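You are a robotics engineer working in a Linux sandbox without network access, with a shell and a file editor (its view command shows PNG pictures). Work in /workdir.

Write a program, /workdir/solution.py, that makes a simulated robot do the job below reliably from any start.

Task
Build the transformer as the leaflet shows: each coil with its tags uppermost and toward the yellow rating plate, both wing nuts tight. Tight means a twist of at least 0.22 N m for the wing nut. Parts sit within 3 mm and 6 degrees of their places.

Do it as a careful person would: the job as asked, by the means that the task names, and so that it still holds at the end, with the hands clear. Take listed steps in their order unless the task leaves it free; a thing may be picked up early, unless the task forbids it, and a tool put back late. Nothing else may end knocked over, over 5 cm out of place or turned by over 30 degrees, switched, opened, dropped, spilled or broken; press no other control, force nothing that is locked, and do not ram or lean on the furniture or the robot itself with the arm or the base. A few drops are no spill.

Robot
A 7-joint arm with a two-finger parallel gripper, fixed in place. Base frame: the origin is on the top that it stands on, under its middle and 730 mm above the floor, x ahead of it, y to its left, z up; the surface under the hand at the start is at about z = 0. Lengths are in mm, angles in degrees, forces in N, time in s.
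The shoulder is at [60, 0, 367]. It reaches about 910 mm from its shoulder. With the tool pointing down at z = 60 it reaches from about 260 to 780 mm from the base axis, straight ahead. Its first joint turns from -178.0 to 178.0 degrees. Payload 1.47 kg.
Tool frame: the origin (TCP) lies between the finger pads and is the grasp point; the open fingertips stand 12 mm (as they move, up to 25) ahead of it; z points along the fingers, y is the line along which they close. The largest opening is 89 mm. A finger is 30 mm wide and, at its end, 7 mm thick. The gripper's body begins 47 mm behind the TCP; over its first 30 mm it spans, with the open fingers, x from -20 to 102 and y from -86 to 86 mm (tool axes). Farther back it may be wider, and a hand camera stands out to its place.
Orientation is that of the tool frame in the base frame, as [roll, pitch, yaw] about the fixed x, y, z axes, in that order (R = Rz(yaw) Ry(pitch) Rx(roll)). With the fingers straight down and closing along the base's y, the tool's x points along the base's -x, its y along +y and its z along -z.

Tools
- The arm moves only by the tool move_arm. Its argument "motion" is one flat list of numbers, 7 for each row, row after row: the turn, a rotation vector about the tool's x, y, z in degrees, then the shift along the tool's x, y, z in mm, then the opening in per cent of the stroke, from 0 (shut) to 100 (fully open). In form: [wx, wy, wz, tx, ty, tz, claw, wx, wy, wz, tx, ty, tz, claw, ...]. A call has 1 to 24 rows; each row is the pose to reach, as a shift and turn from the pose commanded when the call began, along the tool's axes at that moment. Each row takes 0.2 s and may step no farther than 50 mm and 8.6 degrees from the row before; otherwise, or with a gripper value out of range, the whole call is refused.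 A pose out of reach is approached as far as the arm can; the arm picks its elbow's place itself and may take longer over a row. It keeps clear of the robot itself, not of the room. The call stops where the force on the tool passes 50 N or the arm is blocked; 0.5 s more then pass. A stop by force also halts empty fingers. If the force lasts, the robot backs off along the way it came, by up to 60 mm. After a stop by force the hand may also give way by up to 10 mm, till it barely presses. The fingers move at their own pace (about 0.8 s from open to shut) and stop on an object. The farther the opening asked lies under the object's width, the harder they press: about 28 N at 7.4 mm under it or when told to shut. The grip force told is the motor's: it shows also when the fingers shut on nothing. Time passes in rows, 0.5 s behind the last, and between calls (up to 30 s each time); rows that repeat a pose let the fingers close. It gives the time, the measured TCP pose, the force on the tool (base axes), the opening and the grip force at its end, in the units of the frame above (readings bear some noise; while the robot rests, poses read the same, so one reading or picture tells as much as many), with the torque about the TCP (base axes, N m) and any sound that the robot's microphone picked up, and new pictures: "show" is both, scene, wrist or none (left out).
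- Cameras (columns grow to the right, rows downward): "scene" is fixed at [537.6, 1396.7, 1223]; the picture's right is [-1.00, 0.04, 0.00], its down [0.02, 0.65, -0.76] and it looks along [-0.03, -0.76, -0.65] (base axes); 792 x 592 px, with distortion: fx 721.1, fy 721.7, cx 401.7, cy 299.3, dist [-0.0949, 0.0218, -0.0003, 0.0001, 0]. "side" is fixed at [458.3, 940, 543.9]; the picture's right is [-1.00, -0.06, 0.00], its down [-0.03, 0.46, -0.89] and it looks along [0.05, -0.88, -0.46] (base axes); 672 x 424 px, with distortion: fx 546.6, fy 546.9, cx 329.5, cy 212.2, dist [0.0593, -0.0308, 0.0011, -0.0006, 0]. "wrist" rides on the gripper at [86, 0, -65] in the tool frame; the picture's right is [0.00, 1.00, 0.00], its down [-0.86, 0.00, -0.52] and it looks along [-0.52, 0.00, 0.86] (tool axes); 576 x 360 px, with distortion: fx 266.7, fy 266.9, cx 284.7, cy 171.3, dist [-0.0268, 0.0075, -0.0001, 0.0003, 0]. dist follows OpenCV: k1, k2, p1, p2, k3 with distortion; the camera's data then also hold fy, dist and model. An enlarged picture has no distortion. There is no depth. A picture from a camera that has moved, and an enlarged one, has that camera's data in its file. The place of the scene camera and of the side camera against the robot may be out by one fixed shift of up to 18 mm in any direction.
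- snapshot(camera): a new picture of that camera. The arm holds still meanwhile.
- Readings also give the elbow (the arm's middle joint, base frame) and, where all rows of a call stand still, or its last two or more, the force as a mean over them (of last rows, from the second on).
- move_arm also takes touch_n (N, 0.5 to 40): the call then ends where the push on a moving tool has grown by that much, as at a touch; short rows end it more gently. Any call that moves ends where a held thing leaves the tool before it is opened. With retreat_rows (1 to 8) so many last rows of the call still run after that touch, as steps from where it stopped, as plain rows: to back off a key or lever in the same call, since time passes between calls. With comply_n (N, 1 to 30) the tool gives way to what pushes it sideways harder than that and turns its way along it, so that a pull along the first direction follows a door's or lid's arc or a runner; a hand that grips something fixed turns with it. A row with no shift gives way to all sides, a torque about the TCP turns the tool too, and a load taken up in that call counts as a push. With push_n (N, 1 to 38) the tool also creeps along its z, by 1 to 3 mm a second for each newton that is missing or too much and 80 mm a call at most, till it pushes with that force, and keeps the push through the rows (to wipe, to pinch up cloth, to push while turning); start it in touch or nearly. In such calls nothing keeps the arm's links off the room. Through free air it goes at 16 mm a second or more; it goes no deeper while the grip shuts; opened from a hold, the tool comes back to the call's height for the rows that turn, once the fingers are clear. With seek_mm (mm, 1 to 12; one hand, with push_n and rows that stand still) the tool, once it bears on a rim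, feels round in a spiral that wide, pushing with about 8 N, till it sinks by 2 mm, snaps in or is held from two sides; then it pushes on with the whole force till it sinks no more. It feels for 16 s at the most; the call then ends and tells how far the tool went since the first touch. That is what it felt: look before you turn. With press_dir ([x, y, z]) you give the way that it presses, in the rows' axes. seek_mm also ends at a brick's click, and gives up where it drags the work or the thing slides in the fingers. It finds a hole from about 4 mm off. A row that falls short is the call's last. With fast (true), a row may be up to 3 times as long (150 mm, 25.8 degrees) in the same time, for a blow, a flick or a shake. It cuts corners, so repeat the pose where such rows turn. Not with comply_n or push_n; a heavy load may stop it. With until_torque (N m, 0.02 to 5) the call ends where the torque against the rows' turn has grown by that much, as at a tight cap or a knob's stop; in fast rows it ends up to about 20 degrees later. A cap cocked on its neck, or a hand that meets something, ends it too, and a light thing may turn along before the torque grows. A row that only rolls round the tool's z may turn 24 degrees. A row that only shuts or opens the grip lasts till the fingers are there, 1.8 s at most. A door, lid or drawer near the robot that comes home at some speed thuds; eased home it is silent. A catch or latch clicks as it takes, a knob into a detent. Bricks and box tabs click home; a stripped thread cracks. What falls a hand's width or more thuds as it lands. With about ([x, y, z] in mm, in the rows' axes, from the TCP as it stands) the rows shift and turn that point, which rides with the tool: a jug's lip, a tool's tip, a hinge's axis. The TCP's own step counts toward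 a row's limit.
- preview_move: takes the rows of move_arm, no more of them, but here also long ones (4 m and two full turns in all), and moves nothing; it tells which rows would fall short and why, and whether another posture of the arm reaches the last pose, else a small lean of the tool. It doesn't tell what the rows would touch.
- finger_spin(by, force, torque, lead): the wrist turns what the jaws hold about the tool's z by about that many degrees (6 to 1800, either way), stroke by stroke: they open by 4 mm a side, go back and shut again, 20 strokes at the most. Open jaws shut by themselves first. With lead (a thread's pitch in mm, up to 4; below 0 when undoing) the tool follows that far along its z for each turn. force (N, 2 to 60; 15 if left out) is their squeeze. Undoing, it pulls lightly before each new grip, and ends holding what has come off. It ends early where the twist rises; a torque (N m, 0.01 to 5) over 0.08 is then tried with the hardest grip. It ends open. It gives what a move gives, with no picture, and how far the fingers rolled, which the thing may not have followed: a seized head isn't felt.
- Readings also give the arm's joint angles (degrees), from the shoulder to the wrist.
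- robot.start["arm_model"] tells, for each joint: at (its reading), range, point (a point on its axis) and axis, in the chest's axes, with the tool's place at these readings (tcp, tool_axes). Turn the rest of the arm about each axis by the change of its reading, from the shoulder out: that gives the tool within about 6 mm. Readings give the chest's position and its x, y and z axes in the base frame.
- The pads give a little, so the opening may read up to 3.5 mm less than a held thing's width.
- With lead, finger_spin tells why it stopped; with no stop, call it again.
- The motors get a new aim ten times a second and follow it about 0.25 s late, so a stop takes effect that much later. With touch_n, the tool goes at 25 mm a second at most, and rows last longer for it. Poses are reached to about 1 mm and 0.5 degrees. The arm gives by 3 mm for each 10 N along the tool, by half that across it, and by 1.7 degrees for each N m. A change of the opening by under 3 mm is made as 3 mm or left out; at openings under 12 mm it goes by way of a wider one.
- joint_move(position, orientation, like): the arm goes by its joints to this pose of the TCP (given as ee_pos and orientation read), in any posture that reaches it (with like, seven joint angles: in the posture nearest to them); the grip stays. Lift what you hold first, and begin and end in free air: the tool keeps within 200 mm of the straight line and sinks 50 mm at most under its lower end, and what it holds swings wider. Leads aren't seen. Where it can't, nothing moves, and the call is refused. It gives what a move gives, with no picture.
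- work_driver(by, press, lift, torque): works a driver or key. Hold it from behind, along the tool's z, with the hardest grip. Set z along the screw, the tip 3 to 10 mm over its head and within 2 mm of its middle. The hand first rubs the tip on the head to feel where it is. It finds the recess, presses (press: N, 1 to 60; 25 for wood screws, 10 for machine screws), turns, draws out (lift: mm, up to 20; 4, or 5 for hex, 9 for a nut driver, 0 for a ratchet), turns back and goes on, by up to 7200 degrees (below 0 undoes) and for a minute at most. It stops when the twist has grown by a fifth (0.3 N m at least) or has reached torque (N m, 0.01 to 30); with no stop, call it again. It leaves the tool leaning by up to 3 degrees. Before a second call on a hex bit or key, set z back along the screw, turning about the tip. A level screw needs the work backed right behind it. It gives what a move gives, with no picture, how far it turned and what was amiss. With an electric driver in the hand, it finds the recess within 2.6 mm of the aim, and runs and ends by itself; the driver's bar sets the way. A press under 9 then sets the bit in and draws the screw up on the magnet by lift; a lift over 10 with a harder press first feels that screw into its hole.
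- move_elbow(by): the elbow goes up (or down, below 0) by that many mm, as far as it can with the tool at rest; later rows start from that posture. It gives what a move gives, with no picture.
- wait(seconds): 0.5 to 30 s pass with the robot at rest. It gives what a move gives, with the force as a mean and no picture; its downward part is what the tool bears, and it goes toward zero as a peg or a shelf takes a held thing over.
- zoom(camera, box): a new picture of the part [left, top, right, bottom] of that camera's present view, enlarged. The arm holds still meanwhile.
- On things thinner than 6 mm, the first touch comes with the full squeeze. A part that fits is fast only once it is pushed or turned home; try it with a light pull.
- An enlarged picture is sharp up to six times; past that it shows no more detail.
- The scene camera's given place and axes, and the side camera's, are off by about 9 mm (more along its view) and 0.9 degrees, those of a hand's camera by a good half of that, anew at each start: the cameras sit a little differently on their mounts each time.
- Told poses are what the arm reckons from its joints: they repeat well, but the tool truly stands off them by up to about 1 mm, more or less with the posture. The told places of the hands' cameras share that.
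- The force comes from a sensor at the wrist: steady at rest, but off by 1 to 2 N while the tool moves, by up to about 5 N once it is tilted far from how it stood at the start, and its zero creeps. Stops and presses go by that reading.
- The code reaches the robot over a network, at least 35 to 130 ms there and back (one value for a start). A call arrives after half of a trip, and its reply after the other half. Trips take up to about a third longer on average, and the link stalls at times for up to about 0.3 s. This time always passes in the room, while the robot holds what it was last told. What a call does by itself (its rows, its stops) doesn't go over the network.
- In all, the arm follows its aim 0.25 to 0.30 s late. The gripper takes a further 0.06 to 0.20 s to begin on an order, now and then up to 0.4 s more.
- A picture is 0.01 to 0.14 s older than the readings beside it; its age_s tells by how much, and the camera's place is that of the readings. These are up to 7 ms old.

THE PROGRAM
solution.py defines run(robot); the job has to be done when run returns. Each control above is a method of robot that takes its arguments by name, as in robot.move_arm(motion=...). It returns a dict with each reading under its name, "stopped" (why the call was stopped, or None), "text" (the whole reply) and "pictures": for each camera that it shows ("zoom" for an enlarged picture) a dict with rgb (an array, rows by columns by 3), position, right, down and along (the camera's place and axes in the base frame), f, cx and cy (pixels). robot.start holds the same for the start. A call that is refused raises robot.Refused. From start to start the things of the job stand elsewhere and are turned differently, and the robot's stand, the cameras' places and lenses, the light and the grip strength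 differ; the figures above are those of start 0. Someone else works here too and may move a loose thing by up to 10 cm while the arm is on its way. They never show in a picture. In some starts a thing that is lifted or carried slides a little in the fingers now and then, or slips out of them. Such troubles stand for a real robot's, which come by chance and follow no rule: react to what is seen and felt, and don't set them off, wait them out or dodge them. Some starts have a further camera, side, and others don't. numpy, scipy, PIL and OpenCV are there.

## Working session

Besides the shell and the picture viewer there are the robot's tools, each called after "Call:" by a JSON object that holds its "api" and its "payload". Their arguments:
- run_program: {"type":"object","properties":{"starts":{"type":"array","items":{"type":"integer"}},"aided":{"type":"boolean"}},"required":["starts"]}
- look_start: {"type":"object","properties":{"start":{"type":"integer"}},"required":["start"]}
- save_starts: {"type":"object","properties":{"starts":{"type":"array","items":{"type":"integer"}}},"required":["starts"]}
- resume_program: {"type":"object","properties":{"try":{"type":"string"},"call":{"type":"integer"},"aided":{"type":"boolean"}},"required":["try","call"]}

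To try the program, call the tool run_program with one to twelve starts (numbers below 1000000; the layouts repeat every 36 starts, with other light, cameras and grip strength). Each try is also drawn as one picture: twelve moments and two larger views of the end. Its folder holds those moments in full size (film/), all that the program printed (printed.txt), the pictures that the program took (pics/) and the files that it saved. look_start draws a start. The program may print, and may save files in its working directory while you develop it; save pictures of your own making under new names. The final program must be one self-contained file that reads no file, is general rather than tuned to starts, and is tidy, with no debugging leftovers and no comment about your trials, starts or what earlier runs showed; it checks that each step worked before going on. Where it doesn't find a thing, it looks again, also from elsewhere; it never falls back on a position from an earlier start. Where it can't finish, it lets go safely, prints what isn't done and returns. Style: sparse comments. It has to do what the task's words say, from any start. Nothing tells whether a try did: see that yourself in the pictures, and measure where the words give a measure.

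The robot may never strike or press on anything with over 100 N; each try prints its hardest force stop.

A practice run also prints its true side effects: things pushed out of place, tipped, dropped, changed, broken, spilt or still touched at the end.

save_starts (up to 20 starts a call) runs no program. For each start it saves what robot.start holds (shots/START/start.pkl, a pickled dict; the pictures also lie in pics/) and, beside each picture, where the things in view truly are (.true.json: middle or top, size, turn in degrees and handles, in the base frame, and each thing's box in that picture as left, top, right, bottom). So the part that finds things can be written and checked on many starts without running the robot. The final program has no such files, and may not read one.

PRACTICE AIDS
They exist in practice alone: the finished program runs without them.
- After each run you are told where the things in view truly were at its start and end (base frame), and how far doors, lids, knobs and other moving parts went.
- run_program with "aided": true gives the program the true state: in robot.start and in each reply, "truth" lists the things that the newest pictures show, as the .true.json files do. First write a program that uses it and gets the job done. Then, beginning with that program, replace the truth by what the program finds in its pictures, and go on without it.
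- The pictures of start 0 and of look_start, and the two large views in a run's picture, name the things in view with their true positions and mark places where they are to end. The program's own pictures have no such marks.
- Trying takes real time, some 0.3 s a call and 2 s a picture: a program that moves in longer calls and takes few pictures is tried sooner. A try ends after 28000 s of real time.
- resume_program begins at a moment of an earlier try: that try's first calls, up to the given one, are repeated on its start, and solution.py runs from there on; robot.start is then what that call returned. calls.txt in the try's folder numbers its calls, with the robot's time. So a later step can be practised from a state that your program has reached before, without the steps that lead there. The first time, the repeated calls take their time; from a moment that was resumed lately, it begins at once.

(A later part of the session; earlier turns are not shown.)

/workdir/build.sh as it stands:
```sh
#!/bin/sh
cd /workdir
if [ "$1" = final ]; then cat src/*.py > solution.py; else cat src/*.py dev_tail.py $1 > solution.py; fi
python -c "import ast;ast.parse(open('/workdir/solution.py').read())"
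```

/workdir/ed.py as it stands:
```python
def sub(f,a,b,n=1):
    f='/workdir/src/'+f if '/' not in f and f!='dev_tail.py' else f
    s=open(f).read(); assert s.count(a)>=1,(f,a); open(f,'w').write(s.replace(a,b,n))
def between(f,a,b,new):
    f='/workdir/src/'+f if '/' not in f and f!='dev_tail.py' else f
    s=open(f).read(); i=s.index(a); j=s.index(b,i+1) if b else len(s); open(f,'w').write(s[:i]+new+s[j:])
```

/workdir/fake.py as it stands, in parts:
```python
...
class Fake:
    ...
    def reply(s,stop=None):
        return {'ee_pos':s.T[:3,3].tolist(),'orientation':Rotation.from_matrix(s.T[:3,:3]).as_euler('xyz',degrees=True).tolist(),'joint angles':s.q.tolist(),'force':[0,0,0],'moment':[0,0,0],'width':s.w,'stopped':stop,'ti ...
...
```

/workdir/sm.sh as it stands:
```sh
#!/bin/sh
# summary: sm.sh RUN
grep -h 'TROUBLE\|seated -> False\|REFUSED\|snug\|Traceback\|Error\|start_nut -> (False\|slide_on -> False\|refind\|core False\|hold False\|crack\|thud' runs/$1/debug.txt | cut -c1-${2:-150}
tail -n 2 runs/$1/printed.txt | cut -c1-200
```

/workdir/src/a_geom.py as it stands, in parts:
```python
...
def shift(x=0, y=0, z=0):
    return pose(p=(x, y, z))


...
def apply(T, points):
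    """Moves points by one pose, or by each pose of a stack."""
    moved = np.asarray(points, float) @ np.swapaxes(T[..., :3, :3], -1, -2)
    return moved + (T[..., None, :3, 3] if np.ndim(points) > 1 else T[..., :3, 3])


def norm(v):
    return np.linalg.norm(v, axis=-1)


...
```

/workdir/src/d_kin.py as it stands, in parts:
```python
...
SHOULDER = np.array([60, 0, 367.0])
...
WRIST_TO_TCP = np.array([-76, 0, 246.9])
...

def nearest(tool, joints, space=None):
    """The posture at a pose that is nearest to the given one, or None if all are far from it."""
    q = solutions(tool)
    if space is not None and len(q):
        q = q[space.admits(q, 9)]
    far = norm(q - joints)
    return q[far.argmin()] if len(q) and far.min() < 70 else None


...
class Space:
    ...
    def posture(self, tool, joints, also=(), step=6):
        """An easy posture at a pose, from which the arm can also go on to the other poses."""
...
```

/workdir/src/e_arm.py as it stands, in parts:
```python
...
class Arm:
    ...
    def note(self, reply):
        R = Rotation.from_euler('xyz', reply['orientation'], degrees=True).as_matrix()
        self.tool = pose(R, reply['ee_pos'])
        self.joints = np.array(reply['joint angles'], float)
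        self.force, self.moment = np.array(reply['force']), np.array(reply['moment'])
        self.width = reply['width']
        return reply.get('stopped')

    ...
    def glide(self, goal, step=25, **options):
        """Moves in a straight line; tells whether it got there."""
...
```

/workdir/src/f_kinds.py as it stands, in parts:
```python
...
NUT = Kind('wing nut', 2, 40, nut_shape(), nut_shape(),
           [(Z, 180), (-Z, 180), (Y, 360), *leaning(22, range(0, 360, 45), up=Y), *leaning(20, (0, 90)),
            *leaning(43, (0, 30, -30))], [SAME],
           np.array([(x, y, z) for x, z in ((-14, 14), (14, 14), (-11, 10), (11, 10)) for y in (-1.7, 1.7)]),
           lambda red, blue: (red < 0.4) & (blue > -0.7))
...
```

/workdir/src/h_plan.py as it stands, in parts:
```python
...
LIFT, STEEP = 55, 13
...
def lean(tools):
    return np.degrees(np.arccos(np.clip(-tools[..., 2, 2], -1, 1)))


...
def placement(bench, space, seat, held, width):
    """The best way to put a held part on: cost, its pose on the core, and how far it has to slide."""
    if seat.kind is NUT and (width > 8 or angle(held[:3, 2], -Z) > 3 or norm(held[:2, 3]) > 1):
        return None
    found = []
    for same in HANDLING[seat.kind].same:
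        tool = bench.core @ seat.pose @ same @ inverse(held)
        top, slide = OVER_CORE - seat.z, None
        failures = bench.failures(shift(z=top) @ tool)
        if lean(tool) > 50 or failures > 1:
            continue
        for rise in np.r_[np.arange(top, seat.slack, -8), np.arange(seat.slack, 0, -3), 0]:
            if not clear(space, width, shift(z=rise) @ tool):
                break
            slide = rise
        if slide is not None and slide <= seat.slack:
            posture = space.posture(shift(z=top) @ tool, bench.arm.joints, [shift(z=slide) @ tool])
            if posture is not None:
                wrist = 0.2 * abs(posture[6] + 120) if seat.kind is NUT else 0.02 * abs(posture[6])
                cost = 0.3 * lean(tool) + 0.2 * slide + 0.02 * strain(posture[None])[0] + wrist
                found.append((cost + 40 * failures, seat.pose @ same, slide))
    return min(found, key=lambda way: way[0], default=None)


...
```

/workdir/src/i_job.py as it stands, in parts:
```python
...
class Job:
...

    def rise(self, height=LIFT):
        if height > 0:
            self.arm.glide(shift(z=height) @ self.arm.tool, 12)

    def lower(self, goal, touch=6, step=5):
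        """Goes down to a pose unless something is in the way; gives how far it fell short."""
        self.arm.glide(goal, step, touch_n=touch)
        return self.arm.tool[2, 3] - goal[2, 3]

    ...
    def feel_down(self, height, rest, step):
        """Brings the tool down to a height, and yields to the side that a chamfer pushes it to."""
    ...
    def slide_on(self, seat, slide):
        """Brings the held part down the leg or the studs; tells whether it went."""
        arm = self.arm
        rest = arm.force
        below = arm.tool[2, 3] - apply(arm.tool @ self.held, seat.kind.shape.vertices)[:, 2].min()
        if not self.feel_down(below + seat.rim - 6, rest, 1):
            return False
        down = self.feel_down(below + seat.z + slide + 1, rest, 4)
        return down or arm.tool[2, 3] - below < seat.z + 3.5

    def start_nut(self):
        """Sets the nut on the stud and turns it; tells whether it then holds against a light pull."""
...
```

```bash
cd /workdir && python - <<'E'
from ed import *
sub('d_kin.py','''def nearest(tool''','''def cramp(tool):
    """How much nearer to the shoulder a pose brings the wrist than is easy for the arm."""
    return max(270 - norm(apply(tool, -WRIST_TO_TCP[2] * Z) - SHOULDER), 0)


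def nearest(tool''')
sub('h_plan.py','''        if lean(tool) > 50 or failures > 1:
''','''        if lean(tool) > 50 or failures > 1 or cramp(tool) > 65 and seat.kind is not NUT:
''')
sub('h_plan.py','''                found.append((cost + 40 * failures, seat.pose @ same, slide))''','''                found.append((cost + min(cramp(tool), 65) ** 2 / 80 + 40 * failures, seat.pose @ same, slide))''')
sub('e_arm.py','''        self.width = reply['width']
        return reply.get('stopped')''','''        self.width, self.stopped = reply['width'], reply.get('stopped')
        return self.stopped''')
between('i_job.py','    def rise(','    def lower(','''    def rise(self, height=LIFT):
        """Goes straight up, which may take several tries from a cramped posture."""
        arm, goal = self.arm, shift(z=height) @ self.arm.tool
        for step in (12, 4, 4, 4, 4, 4):
            if arm.tool[2, 3] > goal[2, 3] - 4 or not arm.glide(goal, step) and arm.stopped:
                break

''')
sub('i_job.py','''        down = self.feel_down(below + seat.z + slide + 1, rest, 4)
        return down or arm.tool[2, 3] - below < seat.z + 3.5
''','''        down = self.feel_down(below + seat.z + slide + 1, rest, 4)
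        jammed = (arm.force - rest)[2] > 2
        return down or arm.tool[2, 3] - below < seat.z + (3.5 if jammed else seat.slack)
''')
E
grep -n "stopped" src/*.py
```

```text
src/e_arm.py:36:        self.width, self.stopped = reply['width'], reply.get('stopped')
src/e_arm.py:37:        return self.stopped
src/e_arm.py:40:        """Runs rows of (turn, shift); tells why they were stopped, if they were."""
src/e_arm.py:62:        stopped = self.rows(np.outer(np.arange(1, n + 1) / n, way), **options)
src/e_arm.py:64:        return not stopped and distance < 3 and turned < 2
src/e_arm.py:112:            stopped = self.note(self.robot.joint_move(
src/e_arm.py:116:        return not stopped and gap(self.tool, tool)[0] < 8
src/i_job.py:46:            if arm.tool[2, 3] > goal[2, 3] - 4 or not arm.glide(goal, step) and arm.stopped:
src/i_job.py:334:            stopped = arm.jaws(0, roll_rows(min(95 - arm.joints[6], 180), 15, 1), until_torque=0.1)
src/i_job.py:337:            if stopped and self.snug(slack):
```

```bash
cd /workdir && ./build.sh
```

```text
(no output)
```

Call:
{"api": "run_program", "payload": {"starts": [89,45,50,51,52,56,59,60,62,65,68,69]}}

```text
start 89: the simulator could not run this start; take another

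start 45: the program ran to its end; ended at 1287 s after 670 calls; force stops 0; side effects: none; picture: runs/028_start45/film.png
truly, at the start (base frame, mm): fibre collar middle [401.0, 116.0, 19.0], turned -134.0 degrees; fibre collar middle [456.0, 174.0, 19.0], turned -134.0 degrees; yellow coil middle [461.0, 48.0, 24.0], turned -62.0 degrees; green coil middle [649.0, 199.0, 18.0], turned -95.0 degrees; fibre collar middle [159.0, -110.0, 19.0], turned -135.0 degrees; fibre collar middle [103.0, -166.0, 19.0], turned -135.0 degrees; yellow coil middle [229.0, -180.0, 24.0], turned -135.0 degrees; green coil middle [208.0, -266.0, 21.0], turned -160.0 degrees; laminated yoke middle [492.0, 312.0, 20.0], turned -178.0 degrees; clamp strap middle [99.0, -290.0, 20.0], turned -45.0 degrees; wing nut middle [514.0, 100.0, 17.0], turned 117.0 degrees; wing nut middle [63.0, -352.0, 8.0], turned 131.0 degrees; transformer core middle [304.0, -21.0, 70.0], turned -135.0 degrees; coil board middle [492.0, 146.0, 10.0], turned -134.0 degrees; transformer leaflet middle [475.0, -256.0, 133.0], turned -139.0 degrees
truly, at the end (base frame, mm): fibre collar middle [330.0, 4.0, 39.0], turned -45.0 degrees; fibre collar middle [279.0, -46.0, 39.0], turned -135.0 degrees; yellow coil middle [326.0, 8.0, 57.0], turned -135.0 degrees; green coil middle [275.0, -43.0, 90.0], turned -135.0 degrees; fibre collar middle [278.0, -47.0, 75.0], turned -135.0 degrees; fibre collar middle [329.0, 4.0, 75.0], turned -45.0 degrees; yellow coil middle [275.0, -43.0, 57.0], turned -135.0 degrees; green coil middle [326.0, 8.0, 90.0], turned -135.0 degrees; laminated yoke middle [304.0, -21.0, 117.0], turned -135.0 degrees; clamp strap middle [304.0, -21.0, 131.0], turned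 45.0 degrees; wing nut middle [330.0, 4.0, 144.0], turned 97.0 degrees; wing nut middle [279.0, -47.0, 144.0], turned -144.0 degrees; transformer core middle [304.0, -21.0, 70.0], turned -135.0 degrees; transformer leaflet middle [475.0, -256.0, 133.0], turned -139.0 degrees; yoke board middle [131.0, -202.0, 10.0], turned -135.0 degrees; coil board middle [492.0, 146.0, 10.0], turned -134.0 degrees
explored t=84 pics=44 things=12 boards=2 leaflet=True
TROUBLE approach no way to the part
TROUBLE take the part has moved
TROUBLE approach the part is not where it was
t=1287 real=2202 cpu=218 calls=663

start 50: the program ran to its end; ended at 1061 s after 519 calls; force stops 0; side effects: none; picture: runs/028_start50/film.png
truly, at the start (base frame, mm): fibre collar middle [444.0, 96.0, 19.0], turned -139.0 degrees; fibre collar middle [504.0, 148.0, 19.0], turned -139.0 degrees; yellow coil middle [556.0, 27.0, 24.0], turned -117.0 degrees; green coil middle [633.0, 104.0, 21.0], turned 48.0 degrees; fibre collar middle [192.0, -159.0, 19.0], turned -134.0 degrees; fibre collar middle [137.0, -216.0, 19.0], turned -134.0 degrees; yellow coil middle [252.0, -217.0, 24.0], turned 65.0 degrees; green coil middle [245.0, -327.0, 21.0], turned -26.0 degrees; laminated yoke middle [682.0, 192.0, 18.0], turned -157.0 degrees; clamp strap middle [136.0, -340.0, 20.0], turned -44.0 degrees; wing nut middle [529.0, 201.0, 17.0], turned -27.0 degrees; wing nut middle [35.0, -355.0, 8.0], turned 128.0 degrees; transformer leaflet middle [595.0, -212.0, 133.0], turned -133.0 degrees; yoke board middle [166.0, -251.0, 10.0], turned -134.0 degrees; transformer core middle [339.0, -57.0, 70.0], turned -135.0 degrees
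truly, at the end (base frame, mm): fibre collar middle [314.0, -82.0, 39.0], turned -135.0 degrees; fibre collar middle [365.0, -31.0, 39.0], turned -45.0 degrees; yellow coil middle [361.0, -26.0, 57.0], turned -135.0 degrees; green coil middle [310.0, -77.0, 90.0], turned -135.0 degrees; fibre collar middle [365.0, -31.0, 75.0], turned -45.0 degrees; fibre collar middle [314.0, -81.0, 75.0], turned 45.0 degrees; yellow coil middle [310.0, -78.0, 57.0], turned -135.0 degrees; green coil middle [361.0, -27.0, 90.0], turned -135.0 degrees; laminated yoke middle [340.0, -56.0, 117.0], turned 45.0 degrees; clamp strap middle [340.0, -56.0, 131.0], turned 45.0 degrees; wing nut middle [314.0, -82.0, 144.0], turned 69.0 degrees; wing nut middle [365.0, -31.0, 144.0], turned -108.0 degrees; transformer core middle [339.0, -56.0, 70.0], turned -135.0 degrees; yoke board middle [166.0, -251.0, 10.0], turned -134.0 degrees; transformer leaflet middle [595.0, -212.0, 133.0], turned -133.0 degrees; coil board middle [538.0, 117.0, 10.0], turned -139.0 degrees
explored t=155 pics=46 things=12 boards=2 leaflet=True
t=1061 real=1915 cpu=180 calls=519

start 51: the simulator could not run this start; take another

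start 52: the program ran to its end; ended at 1188 s after 648 calls; force stops 0; side effects: none; picture: runs/028_start52/film.png
truly, at the start (base frame, mm): fibre collar middle [524.0, -251.0, 19.0], turned -179.0 degrees; fibre collar middle [604.0, -251.0, 19.0], turned -179.0 degrees; yellow coil middle [642.0, -176.0, 22.0], turned 0.0 degrees; green coil middle [629.0, -421.0, 18.0], turned -40.0 degrees; fibre collar middle [185.0, -240.0, 19.0], turned -180.0 degrees; fibre collar middle [105.0, -240.0, 19.0], turned -180.0 degrees; yellow coil middle [185.0, -412.0, 21.0], turned -65.0 degrees; green coil middle [-74.0, -382.0, 12.0], turned -14.0 degrees; laminated yoke middle [520.0, -389.0, 21.0], turned -164.0 degrees; clamp strap middle [15.0, -325.0, 20.0], turned -90.0 degrees; wing nut middle [742.0, -173.0, 8.0], turned 152.0 degrees; wing nut middle [98.0, -370.0, 17.0], turned -142.0 degrees; yoke board middle [100.0, -285.0, 10.0], turned -180.0 degrees; transformer leaflet middle [320.0, -564.0, 133.0], turned -180.0 degrees
truly, at the end (base frame, mm): fibre collar middle [386.0, -280.0, 39.0], turned -90.0 degrees; fibre collar middle [314.0, -280.0, 39.0], turned 180.0 degrees; yellow coil middle [314.0, -274.0, 57.0], turned 179.0 degrees; green coil middle [314.0, -274.0, 90.0], turned -180.0 degrees; fibre collar middle [386.0, -280.0, 75.0], turned -90.0 degrees; fibre collar middle [314.0, -280.0, 75.0], turned -180.0 degrees; yellow coil middle [386.0, -274.0, 57.0], turned -180.0 degrees; green coil middle [386.0, -275.0, 90.0], turned 180.0 degrees; laminated yoke middle [350.0, -280.0, 117.0], turned 180.0 degrees; clamp strap middle [350.0, -280.0, 131.0], turned 0.0 degrees; wing nut middle [386.0, -280.0, 144.0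], turned 56.0 degrees; wing nut middle [314.0, -280.0, 144.0], turned 20.0 degrees; transformer core middle [350.0, -280.0, 70.0], turned 180.0 degrees; transformer leaflet middle [320.0, -564.0, 133.0], turned -180.0 degrees; yoke board middle [100.0, -285.0, 10.0], turned -180.0 degrees; coil board middle [609.0, -296.0, 10.0], turned -179.0 degrees
explored t=171 pics=61 things=12 boards=2 leaflet=True
TROUBLE set_down the part slipped out
TROUBLE set_down the part slipped out
TROUBLE approach the part is not where it was
TROUBLE advance the part is not seen on its seat
t=1188 real=2040 cpu=191 calls=643

start 56: the program did not end by itself; ended at 88 s after 61 calls; force stops 0; side effects: none; picture: runs/028_start56/film.png
truly, at the start (base frame, mm): fibre collar middle [459.0, 123.0, 19.0], turned -144.0 degrees; fibre collar middle [524.0, 170.0, 19.0], turned -144.0 degrees; yellow coil middle [686.0, 106.0, 24.0], turned -42.0 degrees; green coil middle [615.0, 35.0, 19.0], turned 64.0 degrees; fibre collar middle [194.0, -145.0, 19.0], turned -135.0 degrees; fibre collar middle [138.0, -201.0, 19.0], turned -135.0 degrees; yellow coil middle [265.0, -215.0, 24.0], turned -135.0 degrees; green coil middle [1.0, -313.0, 12.0], turned 115.0 degrees; laminated yoke middle [652.0, 177.0, 21.0], turned 47.0 degrees; clamp strap middle [134.0, -325.0, 20.0], turned -45.0 degrees; wing nut middle [451.0, 178.0, 17.0], turned 45.0 degrees; wing nut middle [258.0, -311.0, 8.0], turned -93.0 degrees; coil board middle [554.0, 137.0, 10.0], turned -144.0 degrees; transformer core middle [339.0, -57.0, 70.0], turned -135.0 degrees
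truly, at the end (base frame, mm): fibre collar middle [459.0, 123.0, 19.0], turned -144.0 degrees; fibre collar middle [524.0, 170.0, 19.0], turned -144.0 degrees; yellow coil middle [686.0, 106.0, 24.0], turned -42.0 degrees; green coil middle [615.0, 35.0, 19.0], turned 64.0 degrees; fibre collar middle [194.0, -145.0, 19.0], turned -135.0 degrees; fibre collar middle [138.0, -201.0, 19.0], turned -135.0 degrees; yellow coil middle [265.0, -215.0, 24.0], turned -135.0 degrees; green coil middle [1.0, -313.0, 12.0], turned 115.0 degrees; laminated yoke middle [652.0, 177.0, 21.0], turned 47.0 degrees; clamp strap middle [134.0, -325.0, 20.0], turned -45.0 degrees; wing nut middle [451.0, 178.0, 17.0], turned 45.0 degrees; wing nut middle [258.0, -311.0, 8.0], turned -93.0 degrees; yoke board middle [166.0, -237.0, 10.0], turned -135.0 degrees; transformer leaflet middle [489.0, -306.0, 133.0], turned -132.0 degrees; transformer core middle [339.0, -57.0, 70.0], turned -135.0 degrees

start 59: the program ran to its end; ended at 1075 s after 532 calls; force stops 0; side effects: none; picture: runs/028_start59/film.png
truly, at the start (base frame, mm): fibre collar middle [463.0, 124.0, 19.0], turned -135.0 degrees; fibre collar middle [520.0, 180.0, 19.0], turned -135.0 degrees; yellow coil middle [588.0, 348.0, 20.0], turned 98.0 degrees; green coil middle [641.0, 67.0, 19.0], turned 27.0 degrees; fibre collar middle [230.0, -110.0, 19.0], turned -135.0 degrees; fibre collar middle [173.0, -166.0, 19.0], turned -135.0 degrees; yellow coil middle [300.0, -180.0, 24.0], turned -135.0 degrees; green coil middle [244.0, -236.0, 21.0], turned -135.0 degrees; laminated yoke middle [480.0, 227.0, 21.0], turned 57.0 degrees; clamp strap middle [170.0, -290.0, 20.0],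 turned -45.0 degrees; wing nut middle [535.0, 65.0, 17.0], turned 53.0 degrees; wing nut middle [96.0, -332.0, 8.0], turned 7.0 degrees; transformer leaflet middle [492.0, -299.0, 133.0], turned -133.0 degrees; transformer core middle [375.0, -21.0, 70.0], turned -135.0 degrees; yoke board middle [202.0, -201.0, 10.0], turned -135.0 degrees
truly, at the end (base frame, mm): fibre collar middle [350.0, -46.0, 39.0], turned -135.0 degrees; fibre collar middle [400.0, 4.0, 39.0], turned -45.0 degrees; yellow coil middle [345.0, -42.0, 57.0], turned -135.0 degrees; green coil middle [346.0, -42.0, 90.0], turned -135.0 degrees; fibre collar middle [350.0, -46.0, 75.0], turned -135.0 degrees; fibre collar middle [401.0, 5.0, 75.0], turned -45.0 degrees; yellow coil middle [396.0, 9.0, 57.0], turned -135.0 degrees; green coil middle [396.0, 9.0, 90.0], turned -134.0 degrees; laminated yoke middle [375.0, -21.0, 117.0], turned 45.0 degrees; clamp strap middle [375.0, -20.0, 131.0], turned 45.0 degrees; wing nut middle [350.0, -46.0, 144.0], turned 70.0 degrees; wing nut middle [400.0, 5.0, 144.0], turned -110.0 degrees; transformer core middle [375.0, -21.0, 70.0], turned -135.0 degrees; yoke board middle [202.0, -201.0, 10.0], turned -135.0 degrees; transformer leaflet middle [492.0, -299.0, 133.0], turned -133.0 degrees; coil board middle [555.0, 152.0, 10.0], turned -135.0 degrees
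explored t=105 pics=41 things=12 boards=2 leaflet=True
TROUBLE take the part has moved
TROUBLE approach the part is not where it was
t=1075 real=1935 cpu=177 calls=532

start 60: the program ran to its end; ended at 1027 s after 518 calls; force stops 0; side effects: none; picture: runs/028_start60/film.png
truly, at the start (base frame, mm): fibre collar middle [463.0, 124.0, 19.0], turned -135.0 degrees; fibre collar middle [520.0, 180.0, 19.0], turned -135.0 degrees; yellow coil middle [413.0, 184.0, 21.0], turned 155.0 degrees; green coil middle [594.0, 123.0, 21.0], turned 43.0 degrees; fibre collar middle [230.0, -110.0, 19.0], turned -135.0 degrees; fibre collar middle [173.0, -166.0, 19.0], turned -135.0 degrees; yellow coil middle [284.0, -165.0, 24.0], turned 60.0 degrees; green coil middle [244.0, -236.0, 21.0], turned -135.0 degrees; laminated yoke middle [721.0, 143.0, 18.0], turned -155.0 degrees; clamp strap middle [170.0, -290.0, 20.0], turned -45.0 degrees; wing nut middle [646.0, 270.0, 8.0], turned 147.0 degrees; wing nut middle [99.0, -321.0, 8.0], turned -51.0 degrees; coil board middle [555.0, 152.0, 10.0], turned -135.0 degrees; transformer core middle [375.0, -21.0, 70.0], turned -135.0 degrees
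truly, at the end (base frame, mm): fibre collar middle [349.0, -46.0, 39.0], turned -135.0 degrees; fibre collar middle [400.0, 4.0, 39.0], turned -45.0 degrees; yellow coil middle [345.0, -43.0, 57.0], turned -135.0 degrees; green coil middle [397.0, 9.0, 90.0], turned -135.0 degrees; fibre collar middle [349.0, -47.0, 75.0], turned -135.0 degrees; fibre collar middle [400.0, 4.0, 75.0], turned -45.0 degrees; yellow coil middle [396.0, 9.0, 57.0], turned -135.0 degrees; green coil middle [345.0, -43.0, 90.0], turned -136.0 degrees; laminated yoke middle [375.0, -20.0, 117.0], turned -135.0 degrees; clamp strap middle [375.0, -20.0, 131.0], turned -135.0 degrees; wing nut middle [400.0, 5.0, 144.0], turned 71.0 degrees; wing nut middle [349.0, -46.0, 144.0], turned 68.0 degrees; transformer core middle [375.0, -21.0, 70.0], turned -135.0 degrees; yoke board middle [202.0, -201.0, 10.0], turned -135.0 degrees; transformer leaflet middle [562.0, -250.0, 133.0], turned -134.0 degrees; coil board middle [555.0, 152.0, 10.0], turned -135.0 degrees
explored t=78 pics=41 things=12 boards=2 leaflet=True
t=1027 real=1897 cpu=165 calls=518

start 62: the simulator could not run this start; take another

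start 65: the program ran to its end; ended at 1167 s after 596 calls; force stops 0; side effects: none; picture: runs/028_start65/film.png
truly, at the start (base frame, mm): fibre collar middle [392.0, 124.0, 19.0], turned -135.0 degrees; fibre collar middle [449.0, 180.0, 19.0], turned -135.0 degrees; yellow coil middle [572.0, 291.0, 20.0], turned -164.0 degrees; green coil middle [561.0, 102.0, 21.0], turned -30.0 degrees; fibre collar middle [159.0, -113.0, 19.0], turned -134.0 degrees; fibre collar middle [103.0, -170.0, 19.0], turned -134.0 degrees; yellow coil middle [230.0, -183.0, 24.0], turned -134.0 degrees; green coil middle [210.0, -304.0, 19.0], turned 171.0 degrees; laminated yoke middle [690.0, 182.0, 12.0], turned 99.0 degrees; clamp strap middle [101.0, -294.0, 20.0], turned -44.0 degrees; wing nut middle [482.0, 35.0, 17.0], turned 77.0 degrees; wing nut middle [56.0, -336.0, 7.0], turned 44.0 degrees; coil board middle [484.0, 152.0, 10.0], turned -135.0 degrees; transformer core middle [304.0, -21.0, 70.0], turned -135.0 degrees
truly, at the end (base frame, mm): fibre collar middle [329.0, 5.0, 39.0], turned -44.0 degrees; fibre collar middle [279.0, -47.0, 39.0], turned 45.0 degrees; yellow coil middle [326.0, 8.0, 57.0], turned -134.0 degrees; green coil middle [326.0, 8.0, 90.0], turned -135.0 degrees; fibre collar middle [279.0, -46.0, 75.0], turned -135.0 degrees; fibre collar middle [330.0, 4.0, 75.0], turned -134.0 degrees; yellow coil middle [275.0, -43.0, 57.0], turned -135.0 degrees; green coil middle [275.0, -43.0, 90.0], turned -134.0 degrees; laminated yoke middle [304.0, -21.0, 117.0], turned -134.0 degrees; clamp strap middle [305.0, -21.0, 131.0], turned 45.0 degrees; wing nut middle [330.0, 4.0, 144.0], turned 100.0 degrees; wing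 nut middle [279.0, -47.0, 144.0], turned -144.0 degrees; transformer core middle [304.0, -21.0, 70.0], turned -135.0 degrees; transformer leaflet middle [509.0, -183.0, 133.0], turned -137.0 degrees; yoke board middle [132.0, -206.0, 10.0], turned -134.0 degrees; coil board middle [484.0, 152.0, 10.0], turned -135.0 degrees
explored t=88 pics=41 things=12 boards=2 leaflet=True
t=1167 real=2029 cpu=183 calls=596

start 68: the program ran to its end; ended at 1290 s after 680 calls; force stops 0; side effects: none; picture: runs/028_start68/film.png
truly, at the start (base frame, mm): fibre collar middle [240.0, 365.0, 19.0], turned -90.0 degrees; fibre collar middle [240.0, 445.0, 19.0], turned -90.0 degrees; yellow coil middle [339.0, 453.0, 24.0], turned -24.0 degrees; green coil middle [461.0, 573.0, 12.0], turned 118.0 degrees; fibre collar middle [240.0, 35.0, 19.0], turned -90.0 degrees; fibre collar middle [240.0, -45.0, 19.0], turned -90.0 degrees; yellow coil middle [340.0, 35.0, 24.0], turned -90.0 degrees; green coil middle [340.0, -45.0, 21.0], turned -90.0 degrees; laminated yoke middle [270.0, 618.0, 12.0], turned 148.0 degrees; clamp strap middle [325.0, -135.0, 20.0], turned 0.0 degrees; wing nut middle [176.0, 595.0, 8.0], turned 177.0 degrees; wing nut middle [337.0, -209.0, 8.0], turned 75.0 degrees; coil board middle [285.0, 450.0, 10.0], turned -90.0 degrees; transformer core middle [280.0, 200.0, 70.0], turned -90.0 degrees
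truly, at the end (base frame, mm): fibre collar middle [280.0, 164.0, 39.0], turned -90.0 degrees; fibre collar middle [279.0, 236.0, 39.0], turned -90.0 degrees; yellow coil middle [274.0, 236.0, 57.0], turned -90.0 degrees; green coil middle [274.0, 164.0, 90.0], turned -90.0 degrees; fibre collar middle [280.0, 236.0, 75.0], turned 0.0 degrees; fibre collar middle [280.0, 164.0, 75.0], turned -90.0 degrees; yellow coil middle [274.0, 164.0, 57.0], turned -90.0 degrees; green coil middle [275.0, 236.0, 90.0], turned -90.0 degrees; laminated yoke middle [280.0, 201.0, 117.0], turned 90.0 degrees; clamp strap middle [280.0, 200.0, 131.0], turned 90.0 degrees; wing nut middle [280.0, 236.0, 144.0], turned -42.0 degrees; wing nut middle [280.0, 164.0, 144.0], turned 109.0 degrees; transformer core middle [280.0, 200.0, 70.0], turned -90.0 degrees; transformer leaflet middle [537.0, 262.0, 133.0], turned -85.0 degrees; yoke board middle [285.0, -50.0, 10.0], turned -90.0 degrees; coil board middle [285.0, 450.0, 10.0], turned -90.0 degrees
explored t=213 pics=66 things=12 boards=2 leaflet=True
TROUBLE set_down the part slipped out
TROUBLE set_down the part slipped out
t=1290 real=2133 cpu=214 calls=680

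start 69: the program ran to its end; ended at 1087 s after 546 calls; force stops 0; side effects: none; picture: runs/028_start69/film.png
truly, at the start (base frame, mm): fibre collar middle [463.0, 124.0, 19.0], turned -135.0 degrees; fibre collar middle [520.0, 180.0, 19.0], turned -135.0 degrees; yellow coil middle [463.0, 244.0, 20.0], turned 138.0 degrees; green coil middle [642.0, 315.0, 12.0], turned 97.0 degrees; fibre collar middle [230.0, -110.0, 19.0], turned -135.0 degrees; fibre collar middle [173.0, -166.0, 19.0], turned -135.0 degrees; yellow coil middle [300.0, -180.0, 24.0], turned -135.0 degrees; green coil middle [277.0, -259.0, 21.0], turned 123.0 degrees; laminated yoke middle [688.0, 223.0, 19.0], turned 23.0 degrees; clamp strap middle [170.0, -290.0, 20.0], turned -45.0 degrees; wing nut middle [667.0, 88.0, 8.0], turned 92.0 degrees; wing nut middle [160.0, -373.0, 8.0], turned -26.0 degrees; transformer core middle [375.0, -21.0, 70.0], turned -135.0 degrees; coil board middle [555.0, 152.0, 10.0], turned -135.0 degrees; transformer leaflet middle [525.0, -222.0, 133.0], turned -135.0 degrees
truly, at the end (base frame, mm): fibre collar middle [401.0, 4.0, 39.0], turned -45.0 degrees; fibre collar middle [349.0, -46.0, 39.0], turned -135.0 degrees; yellow coil middle [345.0, -43.0, 57.0], turned -136.0 degrees; green coil middle [345.0, -43.0, 90.0], turned -135.0 degrees; fibre collar middle [349.0, -47.0, 75.0], turned -136.0 degrees; fibre collar middle [400.0, 4.0, 75.0], turned -46.0 degrees; yellow coil middle [396.0, 8.0, 57.0], turned -135.0 degrees; green coil middle [396.0, 8.0, 90.0], turned -135.0 degrees; laminated yoke middle [375.0, -20.0, 117.0], turned 45.0 degrees; clamp strap middle [375.0, -20.0, 131.0], turned 45.0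 degrees; wing nut middle [349.0, -46.0, 144.0], turned -112.0 degrees; wing nut middle [400.0, 4.0, 144.0], turned -81.0 degrees; transformer core middle [375.0, -21.0, 70.0], turned -135.0 degrees; transformer leaflet middle [525.0, -222.0, 133.0], turned -135.0 degrees; yoke board middle [202.0, -201.0, 10.0], turned -135.0 degrees; coil board middle [555.0, 152.0, 10.0], turned -135.0 degrees
explored t=78 pics=43 things=12 boards=2 leaflet=True
TROUBLE approach the part is not where it was
t=1087 real=1925 cpu=174 calls=546
```

```bash
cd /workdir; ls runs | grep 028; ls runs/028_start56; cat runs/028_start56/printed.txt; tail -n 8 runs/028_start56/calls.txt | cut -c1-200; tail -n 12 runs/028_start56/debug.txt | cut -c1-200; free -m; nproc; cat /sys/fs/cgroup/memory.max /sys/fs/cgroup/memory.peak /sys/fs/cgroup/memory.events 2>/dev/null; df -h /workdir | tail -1
```

```text
028_start45
028_start50
028_start51
028_start52
028_start56
028_start59
028_start60
028_start62
028_start65
028_start68
028_start69
028_start89
calls.txt
debug.txt
film
film.png
pics
printed.txt
solution.py
54 82.6 s joint_move
55 82.6 s zoom
56 82.7 s zoom
57 84.6 s zoom
58 85.2 s zoom
59 85.7 s zoom
60 86.0 s zoom
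61 88.0 s zoom
[49 70s] add wing nut [ 257.9 -311.2    8.2] tilt 90 yaw -93 m67 s0.70 p[29]
[50 70s] add collar [ 138.1 -201.8   19.7] tilt 0 yaw 135 m172 s0.74 p[30]
[51 70s] add collar [ 194.7 -145.    19.3] tilt 0 yaw 45 m179 s0.77 p[31]
[52 70s] add yellow coil [ 265.2 -215.3   24.2] tilt 0 yaw -135 m290 s0.81 p[32]
[53 70s] add strap [ 134.4 -325.3   20. ] tilt 0 yaw 135 m212 s0.85 p[33]
[54 83s] look_at -> (True, (array([ 147.8, -261. ,    0. ]), 35))
[54 83s] review 34
[56 83s] add green coil [   0.6 -313.3   12.2] tilt 0 yaw 115 m291 s0.82 p[28, 35]
[57 83s] add wing nut [ 257.2 -310.9    8. ] tilt 88 yaw -92 m65 s0.71 p[29, 36]
[58 83s] add collar [ 137.  -201.7   19.6] tilt 0 yaw 135 m177 s0.76 p[30, 37]
[59 83s] add collar [ 193.4 -144.7   19.3] tilt 0 yaw 45 m157 s0.71 p[31, 38]
[60 83s] add yellow coil [ 264.  -215.    24.4] tilt 0 yaw -135 m296 s0.82 p[32, 39]
               total        used        free      shared  buff/cache   available
Mem:            3984         365        3316          13         542        3619
Swap:              0           0           0
2
/dev/vda        252G  7.0G   75G   9% /
```

```bash
cd /workdir && for s in 45 50 52 59 60 65 68 69; do echo "== $s"; ./sm.sh 028_start$s 140; done
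```

```text
== 45
[201 367s] REFUSED joint_move it found no way there; nothing moved [ -4.3  18.2 -84.8 164.7  50.4  52.4  -3. ] [[1.6, 22.7, -93.7, 150.6, 44
[203 371s] REFUSED joint_move it found no way there; nothing moved [ -4.3  18.2 -84.8 164.7  50.4  52.4  -3. ] [[11.1, 31.0, -113.3, 130.2, 
[205 376s] REFUSED joint_move it found no way there; nothing moved [ -4.3  18.2 -84.8 164.7  50.4  52.4  -3. ] [[15.7, 5.0, -108.6, 116.8, 2
[207 381s] REFUSED joint_move it found no way there; nothing moved [ -4.3  18.2 -84.8 164.7  50.4  52.4  -3. ] [[-8.2, -10.2, -78.6, 117.8, 
[209 388s] REFUSED joint_move it found no way there; nothing moved [ -4.3  18.2 -84.8 164.7  50.4  52.4  -3. ] [[-12.9, -16.2, -83.6, 145.6,
[210 390s] approach TROUBLE no way to the part
[322 600s] take TROUBLE the part has moved
[326 606s] approach TROUBLE the part is not where it was
[347 657s] REFUSED joint_move it found no way there; nothing moved [ 57.9   9.4 -54.  118.7 102.   -7.1 -68.1] [[45.8, 22.1, -38.3, 104.4, 7
[350 662s] REFUSED joint_move it found no way there; nothing moved [ 67.6  -0.4 -63.4 131.7 133.1 -16.6 -98.8] [[57.3, 16.8, -46.7, 115.3, 1
[515 972s] snug -> True slack 0.0 J7 62.4 [0.0, -0.05, 0.09, 0.09, 0.1, 0.14, 0.22, 0.19, 0.27, 0.24, 0.28, 0.33]
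[628 1223s] snug -> True slack -0.01 J7 50.7 [-0.01, -0.05, 0.12, -0.03, 0.17, 0.11, 0.21, 0.26, 0.22, 0.26, 0.29, 0.42]
[642 1250s] snug -> True slack 0.0 J7 -96.6 [-0.11, -0.07, 0.0, 0.0, 0.0, 0.0, -0.07, 0.29, 0.34]
[645 1253s] seated -> False [ 0.1 -0.1  0.6] [-0.  -0.  -2.3] m7 s0.42 p193
[659 1280s] snug -> True slack -0.01 J7 -13.1 [-0.18, -0.15, 0.0, 0.0, -0.01, 0.0, -0.01, -0.1, 0.38]
TROUBLE approach the part is not where it was
t=1287 real=2202 cpu=218 calls=663
== 50
[407 826s] snug -> True slack 0.0 J7 90.6 [0.0, -0.06, 0.07, 0.13, 0.12, 0.1, 0.22, 0.17, 0.26, 0.25, 0.27, 0.34]
[485 1009s] snug -> True slack -0.01 J7 73.8 [0.0, 0.02, -0.01, -0.1, 0.09, 0.1, 0.12, 0.17, 0.15, 0.2, 0.25, 0.32]
[489 1012s] seated -> False [ 0.1 -0.6 -0. ] [-0.2 -0.  15.1] m0 s0.00 p168
[503 1037s] snug -> True slack 0.0 J7 -77.8 [0.01, 0.0, 0.0, 0.0, -0.01, 0.0, 0.0, -0.06, 0.36]
[515 1054s] snug -> True slack 0.0 J7 -86.8 [0.0, 0.0, -0.01, 0.0, 0.0, -0.01, 0.0, -0.2, 0.25, 0.36]
explored t=155 pics=46 things=12 boards=2 leaflet=True
t=1061 real=1915 cpu=180 calls=519
== 52
[446 825s] snug -> True slack -0.01 J7 75.6 [-0.05, 0.06, 0.08, 0.08, 0.09, 0.16, 0.1, 0.16, 0.19, 0.23, 0.23, 0.35]
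[466 862s] set_down TROUBLE the part slipped out
[500 919s] set_down TROUBLE the part slipped out
[509 932s] REFUSED joint_move it found no way there; nothing moved [ -93.1  -23.   -48.1  161.1   71.7   36.1 -132. ] [[-98.4, -22.8, -19.5,
[510 933s] REFUSED joint_move it found no way there; nothing moved [ -93.1  -23.   -48.1  161.1   71.7   36.1 -132. ] [[-96.4, -23.1, -21.6,
[513 939s] REFUSED joint_move it found no way there; nothing moved [ -93.1  -23.   -48.1  161.1   71.7   36.1 -132. ] [[-104.3, -18.4, -20.2
[514 940s] REFUSED joint_move it found no way there; nothing moved [ -93.1  -23.   -48.1  161.1   71.7   36.1 -132. ] [[-101.9, -18.6, -22.5
[517 945s] REFUSED joint_move it found no way there; nothing moved [ -93.1  -23.   -48.1  161.1   71.7   36.1 -132. ] [[-88.2, -15.3, -46.3,
[550 988s] approach TROUBLE the part is not where it was
[611 1135s] snug -> True slack -0.01 J7 107.8 [-0.01, -0.01, -0.09, 0.09, 0.11, 0.16, 0.13, 0.15, 0.21, 0.28, 0.3, 0.32]
[614 1138s] seated -> False [ 0.3 -1.6  0.6] [-6.7  2.3 30.7] m24 s0.50 p221
[614 1138s] advance TROUBLE the part is not seen on its seat
[625 1159s] snug -> True slack -0.01 J7 -95.5 [-0.02, -0.01, -0.01, -0.01, -0.01, -0.01, -0.05, 0.32]
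[628 1162s] seated -> False [-0.5 -0.4  0.8] [-0.   4.8 45.6] m7 s0.41 p225
[639 1181s] snug -> True slack 0.0 J7 -66.6 [0.0, -0.01, -0.01, -0.01, 0.0, -0.08, 0.29, 0.33]
TROUBLE advance the part is not seen on its seat
t=1188 real=2040 cpu=191 calls=643
== 59
[357 675s] take TROUBLE the part has moved
[361 683s] approach TROUBLE the part is not where it was
[421 842s] snug -> True slack 0.0 J7 108.2 [0.0, -0.07, 0.1, 0.11, 0.11, 0.16, 0.15, 0.21, 0.21, 0.31, 0.28, 0.37]
[501 1029s] snug -> True slack 0.02 J7 90.4 [0.03, 0.02, 0.02, 0.1, 0.16, 0.13, 0.13, 0.2, 0.25, 0.23, 0.31, 0.39]
[505 1032s] seated -> False [-0.1 -0.6  1. ] [ 0.9 -0.7 76.9] m1 s0.19 p174
[515 1052s] snug -> True slack 0.0 J7 -68.0 [-0.01, 0.01, 0.01, 0.0, 0.0, -0.07, 0.34]
[528 1068s] snug -> True slack 0.02 J7 -78.7 [0.01, 0.02, 0.01, 0.0, 0.01, 0.02, 0.01, 0.02, -0.11, 0.38]
TROUBLE approach the part is not where it was
t=1075 real=1935 cpu=177 calls=532
== 60
[402 784s] snug -> True slack -0.01 J7 106.6 [0.03, -0.01, -0.09, 0.09, 0.15, 0.13, 0.16, 0.18, 0.17, 0.25, 0.21, 0.37]
[486 980s] snug -> True slack -0.02 J7 89.6 [-0.02, -0.09, 0.1, 0.08, 0.08, 0.14, 0.18, 0.18, 0.26, 0.28, 0.25, 0.38]
[490 983s] seated -> False [-0.1 -0.3  0.5] [ 0.5 -0.3 79.7] m0 s0.16 p161
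[502 1004s] snug -> True slack 0.0 J7 -68.8 [-0.03, -0.01, -0.01, -0.01, -0.02, -0.01, 0.0, -0.11, 0.33]
[514 1020s] snug -> True slack -0.01 J7 -77.6 [-0.01, -0.01, -0.01, -0.02, -0.02, -0.01, -0.01, -0.22, 0.22, 0.36]
explored t=78 pics=41 things=12 boards=2 leaflet=True
t=1027 real=1897 cpu=165 calls=518
== 65
[312 594s] slide_on -> False
[442 860s] snug -> True slack 0.0 J7 63.2 [0.0, -0.05, 0.04, 0.05, 0.11, 0.18, 0.22, 0.25, 0.27, 0.32, 0.3, 0.4]
[555 1100s] snug -> True slack 0.02 J7 45.6 [0.03, -0.02, 0.02, -0.1, 0.15, 0.04, -0.05, -0.02, 0.09, 0.27, 0.32, 0.35]
[571 1125s] snug -> True slack 0.01 J7 -99.7 [0.03, 0.02, 0.01, 0.01, 0.0, 0.03, 0.01, 0.0, 0.01, 0.01, 0.39]
[574 1128s] seated -> False [0.  0.3 0.3] [ 1.2 -0.1  0.6] m7 s0.41 p177
[592 1160s] snug -> True slack 0.01 J7 -13.6 [0.02, 0.01, 0.01, 0.01, -0.01, 0.01, 0.02, 0.01, -0.04, 0.27, 0.35]
explored t=88 pics=41 things=12 boards=2 leaflet=True
t=1167 real=2029 cpu=183 calls=596
== 68
[375 682s] set_down TROUBLE the part slipped out
[430 778s] set_down TROUBLE the part slipped out
[518 979s] snug -> True slack 0.02 J7 79.3 [0.1, 0.14, 0.17, 0.16, 0.16, 0.21, 0.23, 0.31, 0.32, 0.34, 0.32, 0.48]
[647 1236s] snug -> True slack 0.02 J7 88.6 [0.02, -0.07, 0.11, 0.13, 0.14, 0.2, 0.21, 0.19, 0.22, 0.33, 0.31, 0.38]
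[651 1239s] seated -> False [0. 0. 0.] [-0.  0.  0.] m0 s0.00 p225
[661 1257s] snug -> True slack 0.02 J7 -90.3 [0.04, 0.02, 0.02, 0.02, 0.02, -0.06, 0.46]
[664 1261s] seated -> False [ 0.2 -0.4 -0.3] [  0.6  -0.2 102.5] m0 s0.13 p229
[676 1283s] snug -> True slack 0.02 J7 -72.6 [0.02, 0.03, 0.03, 0.03, 0.02, 0.03, 0.02, 0.02, 0.36]
TROUBLE set_down the part slipped out
t=1290 real=2133 cpu=214 calls=680
== 69
[356 672s] approach TROUBLE the part is not where it was
[418 826s] snug -> True slack -0.02 J7 74.4 [0.02, -0.02, -0.05, 0.06, 0.07, 0.1, 0.17, 0.15, 0.16, 0.2, 0.23, 0.32]
[512 1031s] snug -> True slack -0.03 J7 85.8 [-0.01, -0.01, -0.03, -0.09, 0.04, 0.1, 0.11, 0.11, 0.18, 0.18, 0.2, 0.32]
[525 1052s] snug -> True slack 0.0 J7 -97.6 [-0.01, -0.02, -0.02, -0.02, -0.02, 0.0, -0.07, 0.32, 0.35]
[528 1055s] seated -> False [-0.   0.1  0.7] [ 0.2  0.7 44.9] m5 s0.36 p171
[542 1080s] snug -> True slack -0.02 J7 -77.3 [-0.01, -0.01, -0.01, -0.01, -0.02, -0.02, -0.02, -0.14, 0.21, 0.37]
TROUBLE approach the part is not where it was
t=1087 real=1925 cpu=174 calls=546
```

```bash
dmesg 2>/dev/null | grep -i -A1 "killed process\|out of memory" | tail -12 | cut -c1-220; cd /workdir; ls runs/028_start89 runs/028_start51; cat runs/028_start89/debug.txt | tail -n 5 | cut -c1-200;  tail -n 3 runs/028_start51/debug.txt | cut -c1-200; tail -n 3 runs/028_start62/debug.txt | cut -c1-200
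```

```text
runs/028_start51:
debug.txt
pics
printed.txt
solution.py

runs/028_start89:
debug.txt
pics
printed.txt
solution.py
   yellow coil [341.6  82.2  24.2] tilt 1 yaw -54 m192 s0.67 p[30, 39]
   collar [214.5   4.7  19.5] tilt 0 yaw -89 m205 s0.85 p[40]
   collar [212.9  84.7  19.4] tilt 0 yaw 1 m202 s0.84 p[41]
   wing nut [ 295.7 -143.6    6.6] tilt 117 yaw 15 m77 s0.77 p[42]
[67 86s] install ======== collar -36 36
   strap [ 170.1 -218.8   20.2] tilt 1 yaw 134 m178 s0.82 p[42]
[62 78s] install ======== collar -36 36
[62 78s] choose -> collar [528.7 252.1  19.5] tilt 0 yaw 134 m148 s0.67 p[12, 20] cost 10 Y lean 0 tcp [528.7 252.1  36.4] open 62 slant 0  
   collar [ 159.  -187.3   19.2] tilt 0 yaw 45 m199 s0.80 p[32, 41]
   strap [  99.2 -367.6   20.2] tilt 2 yaw 135 m174 s0.90 p[43]
[61 74s] install ======== collar -36 36
```

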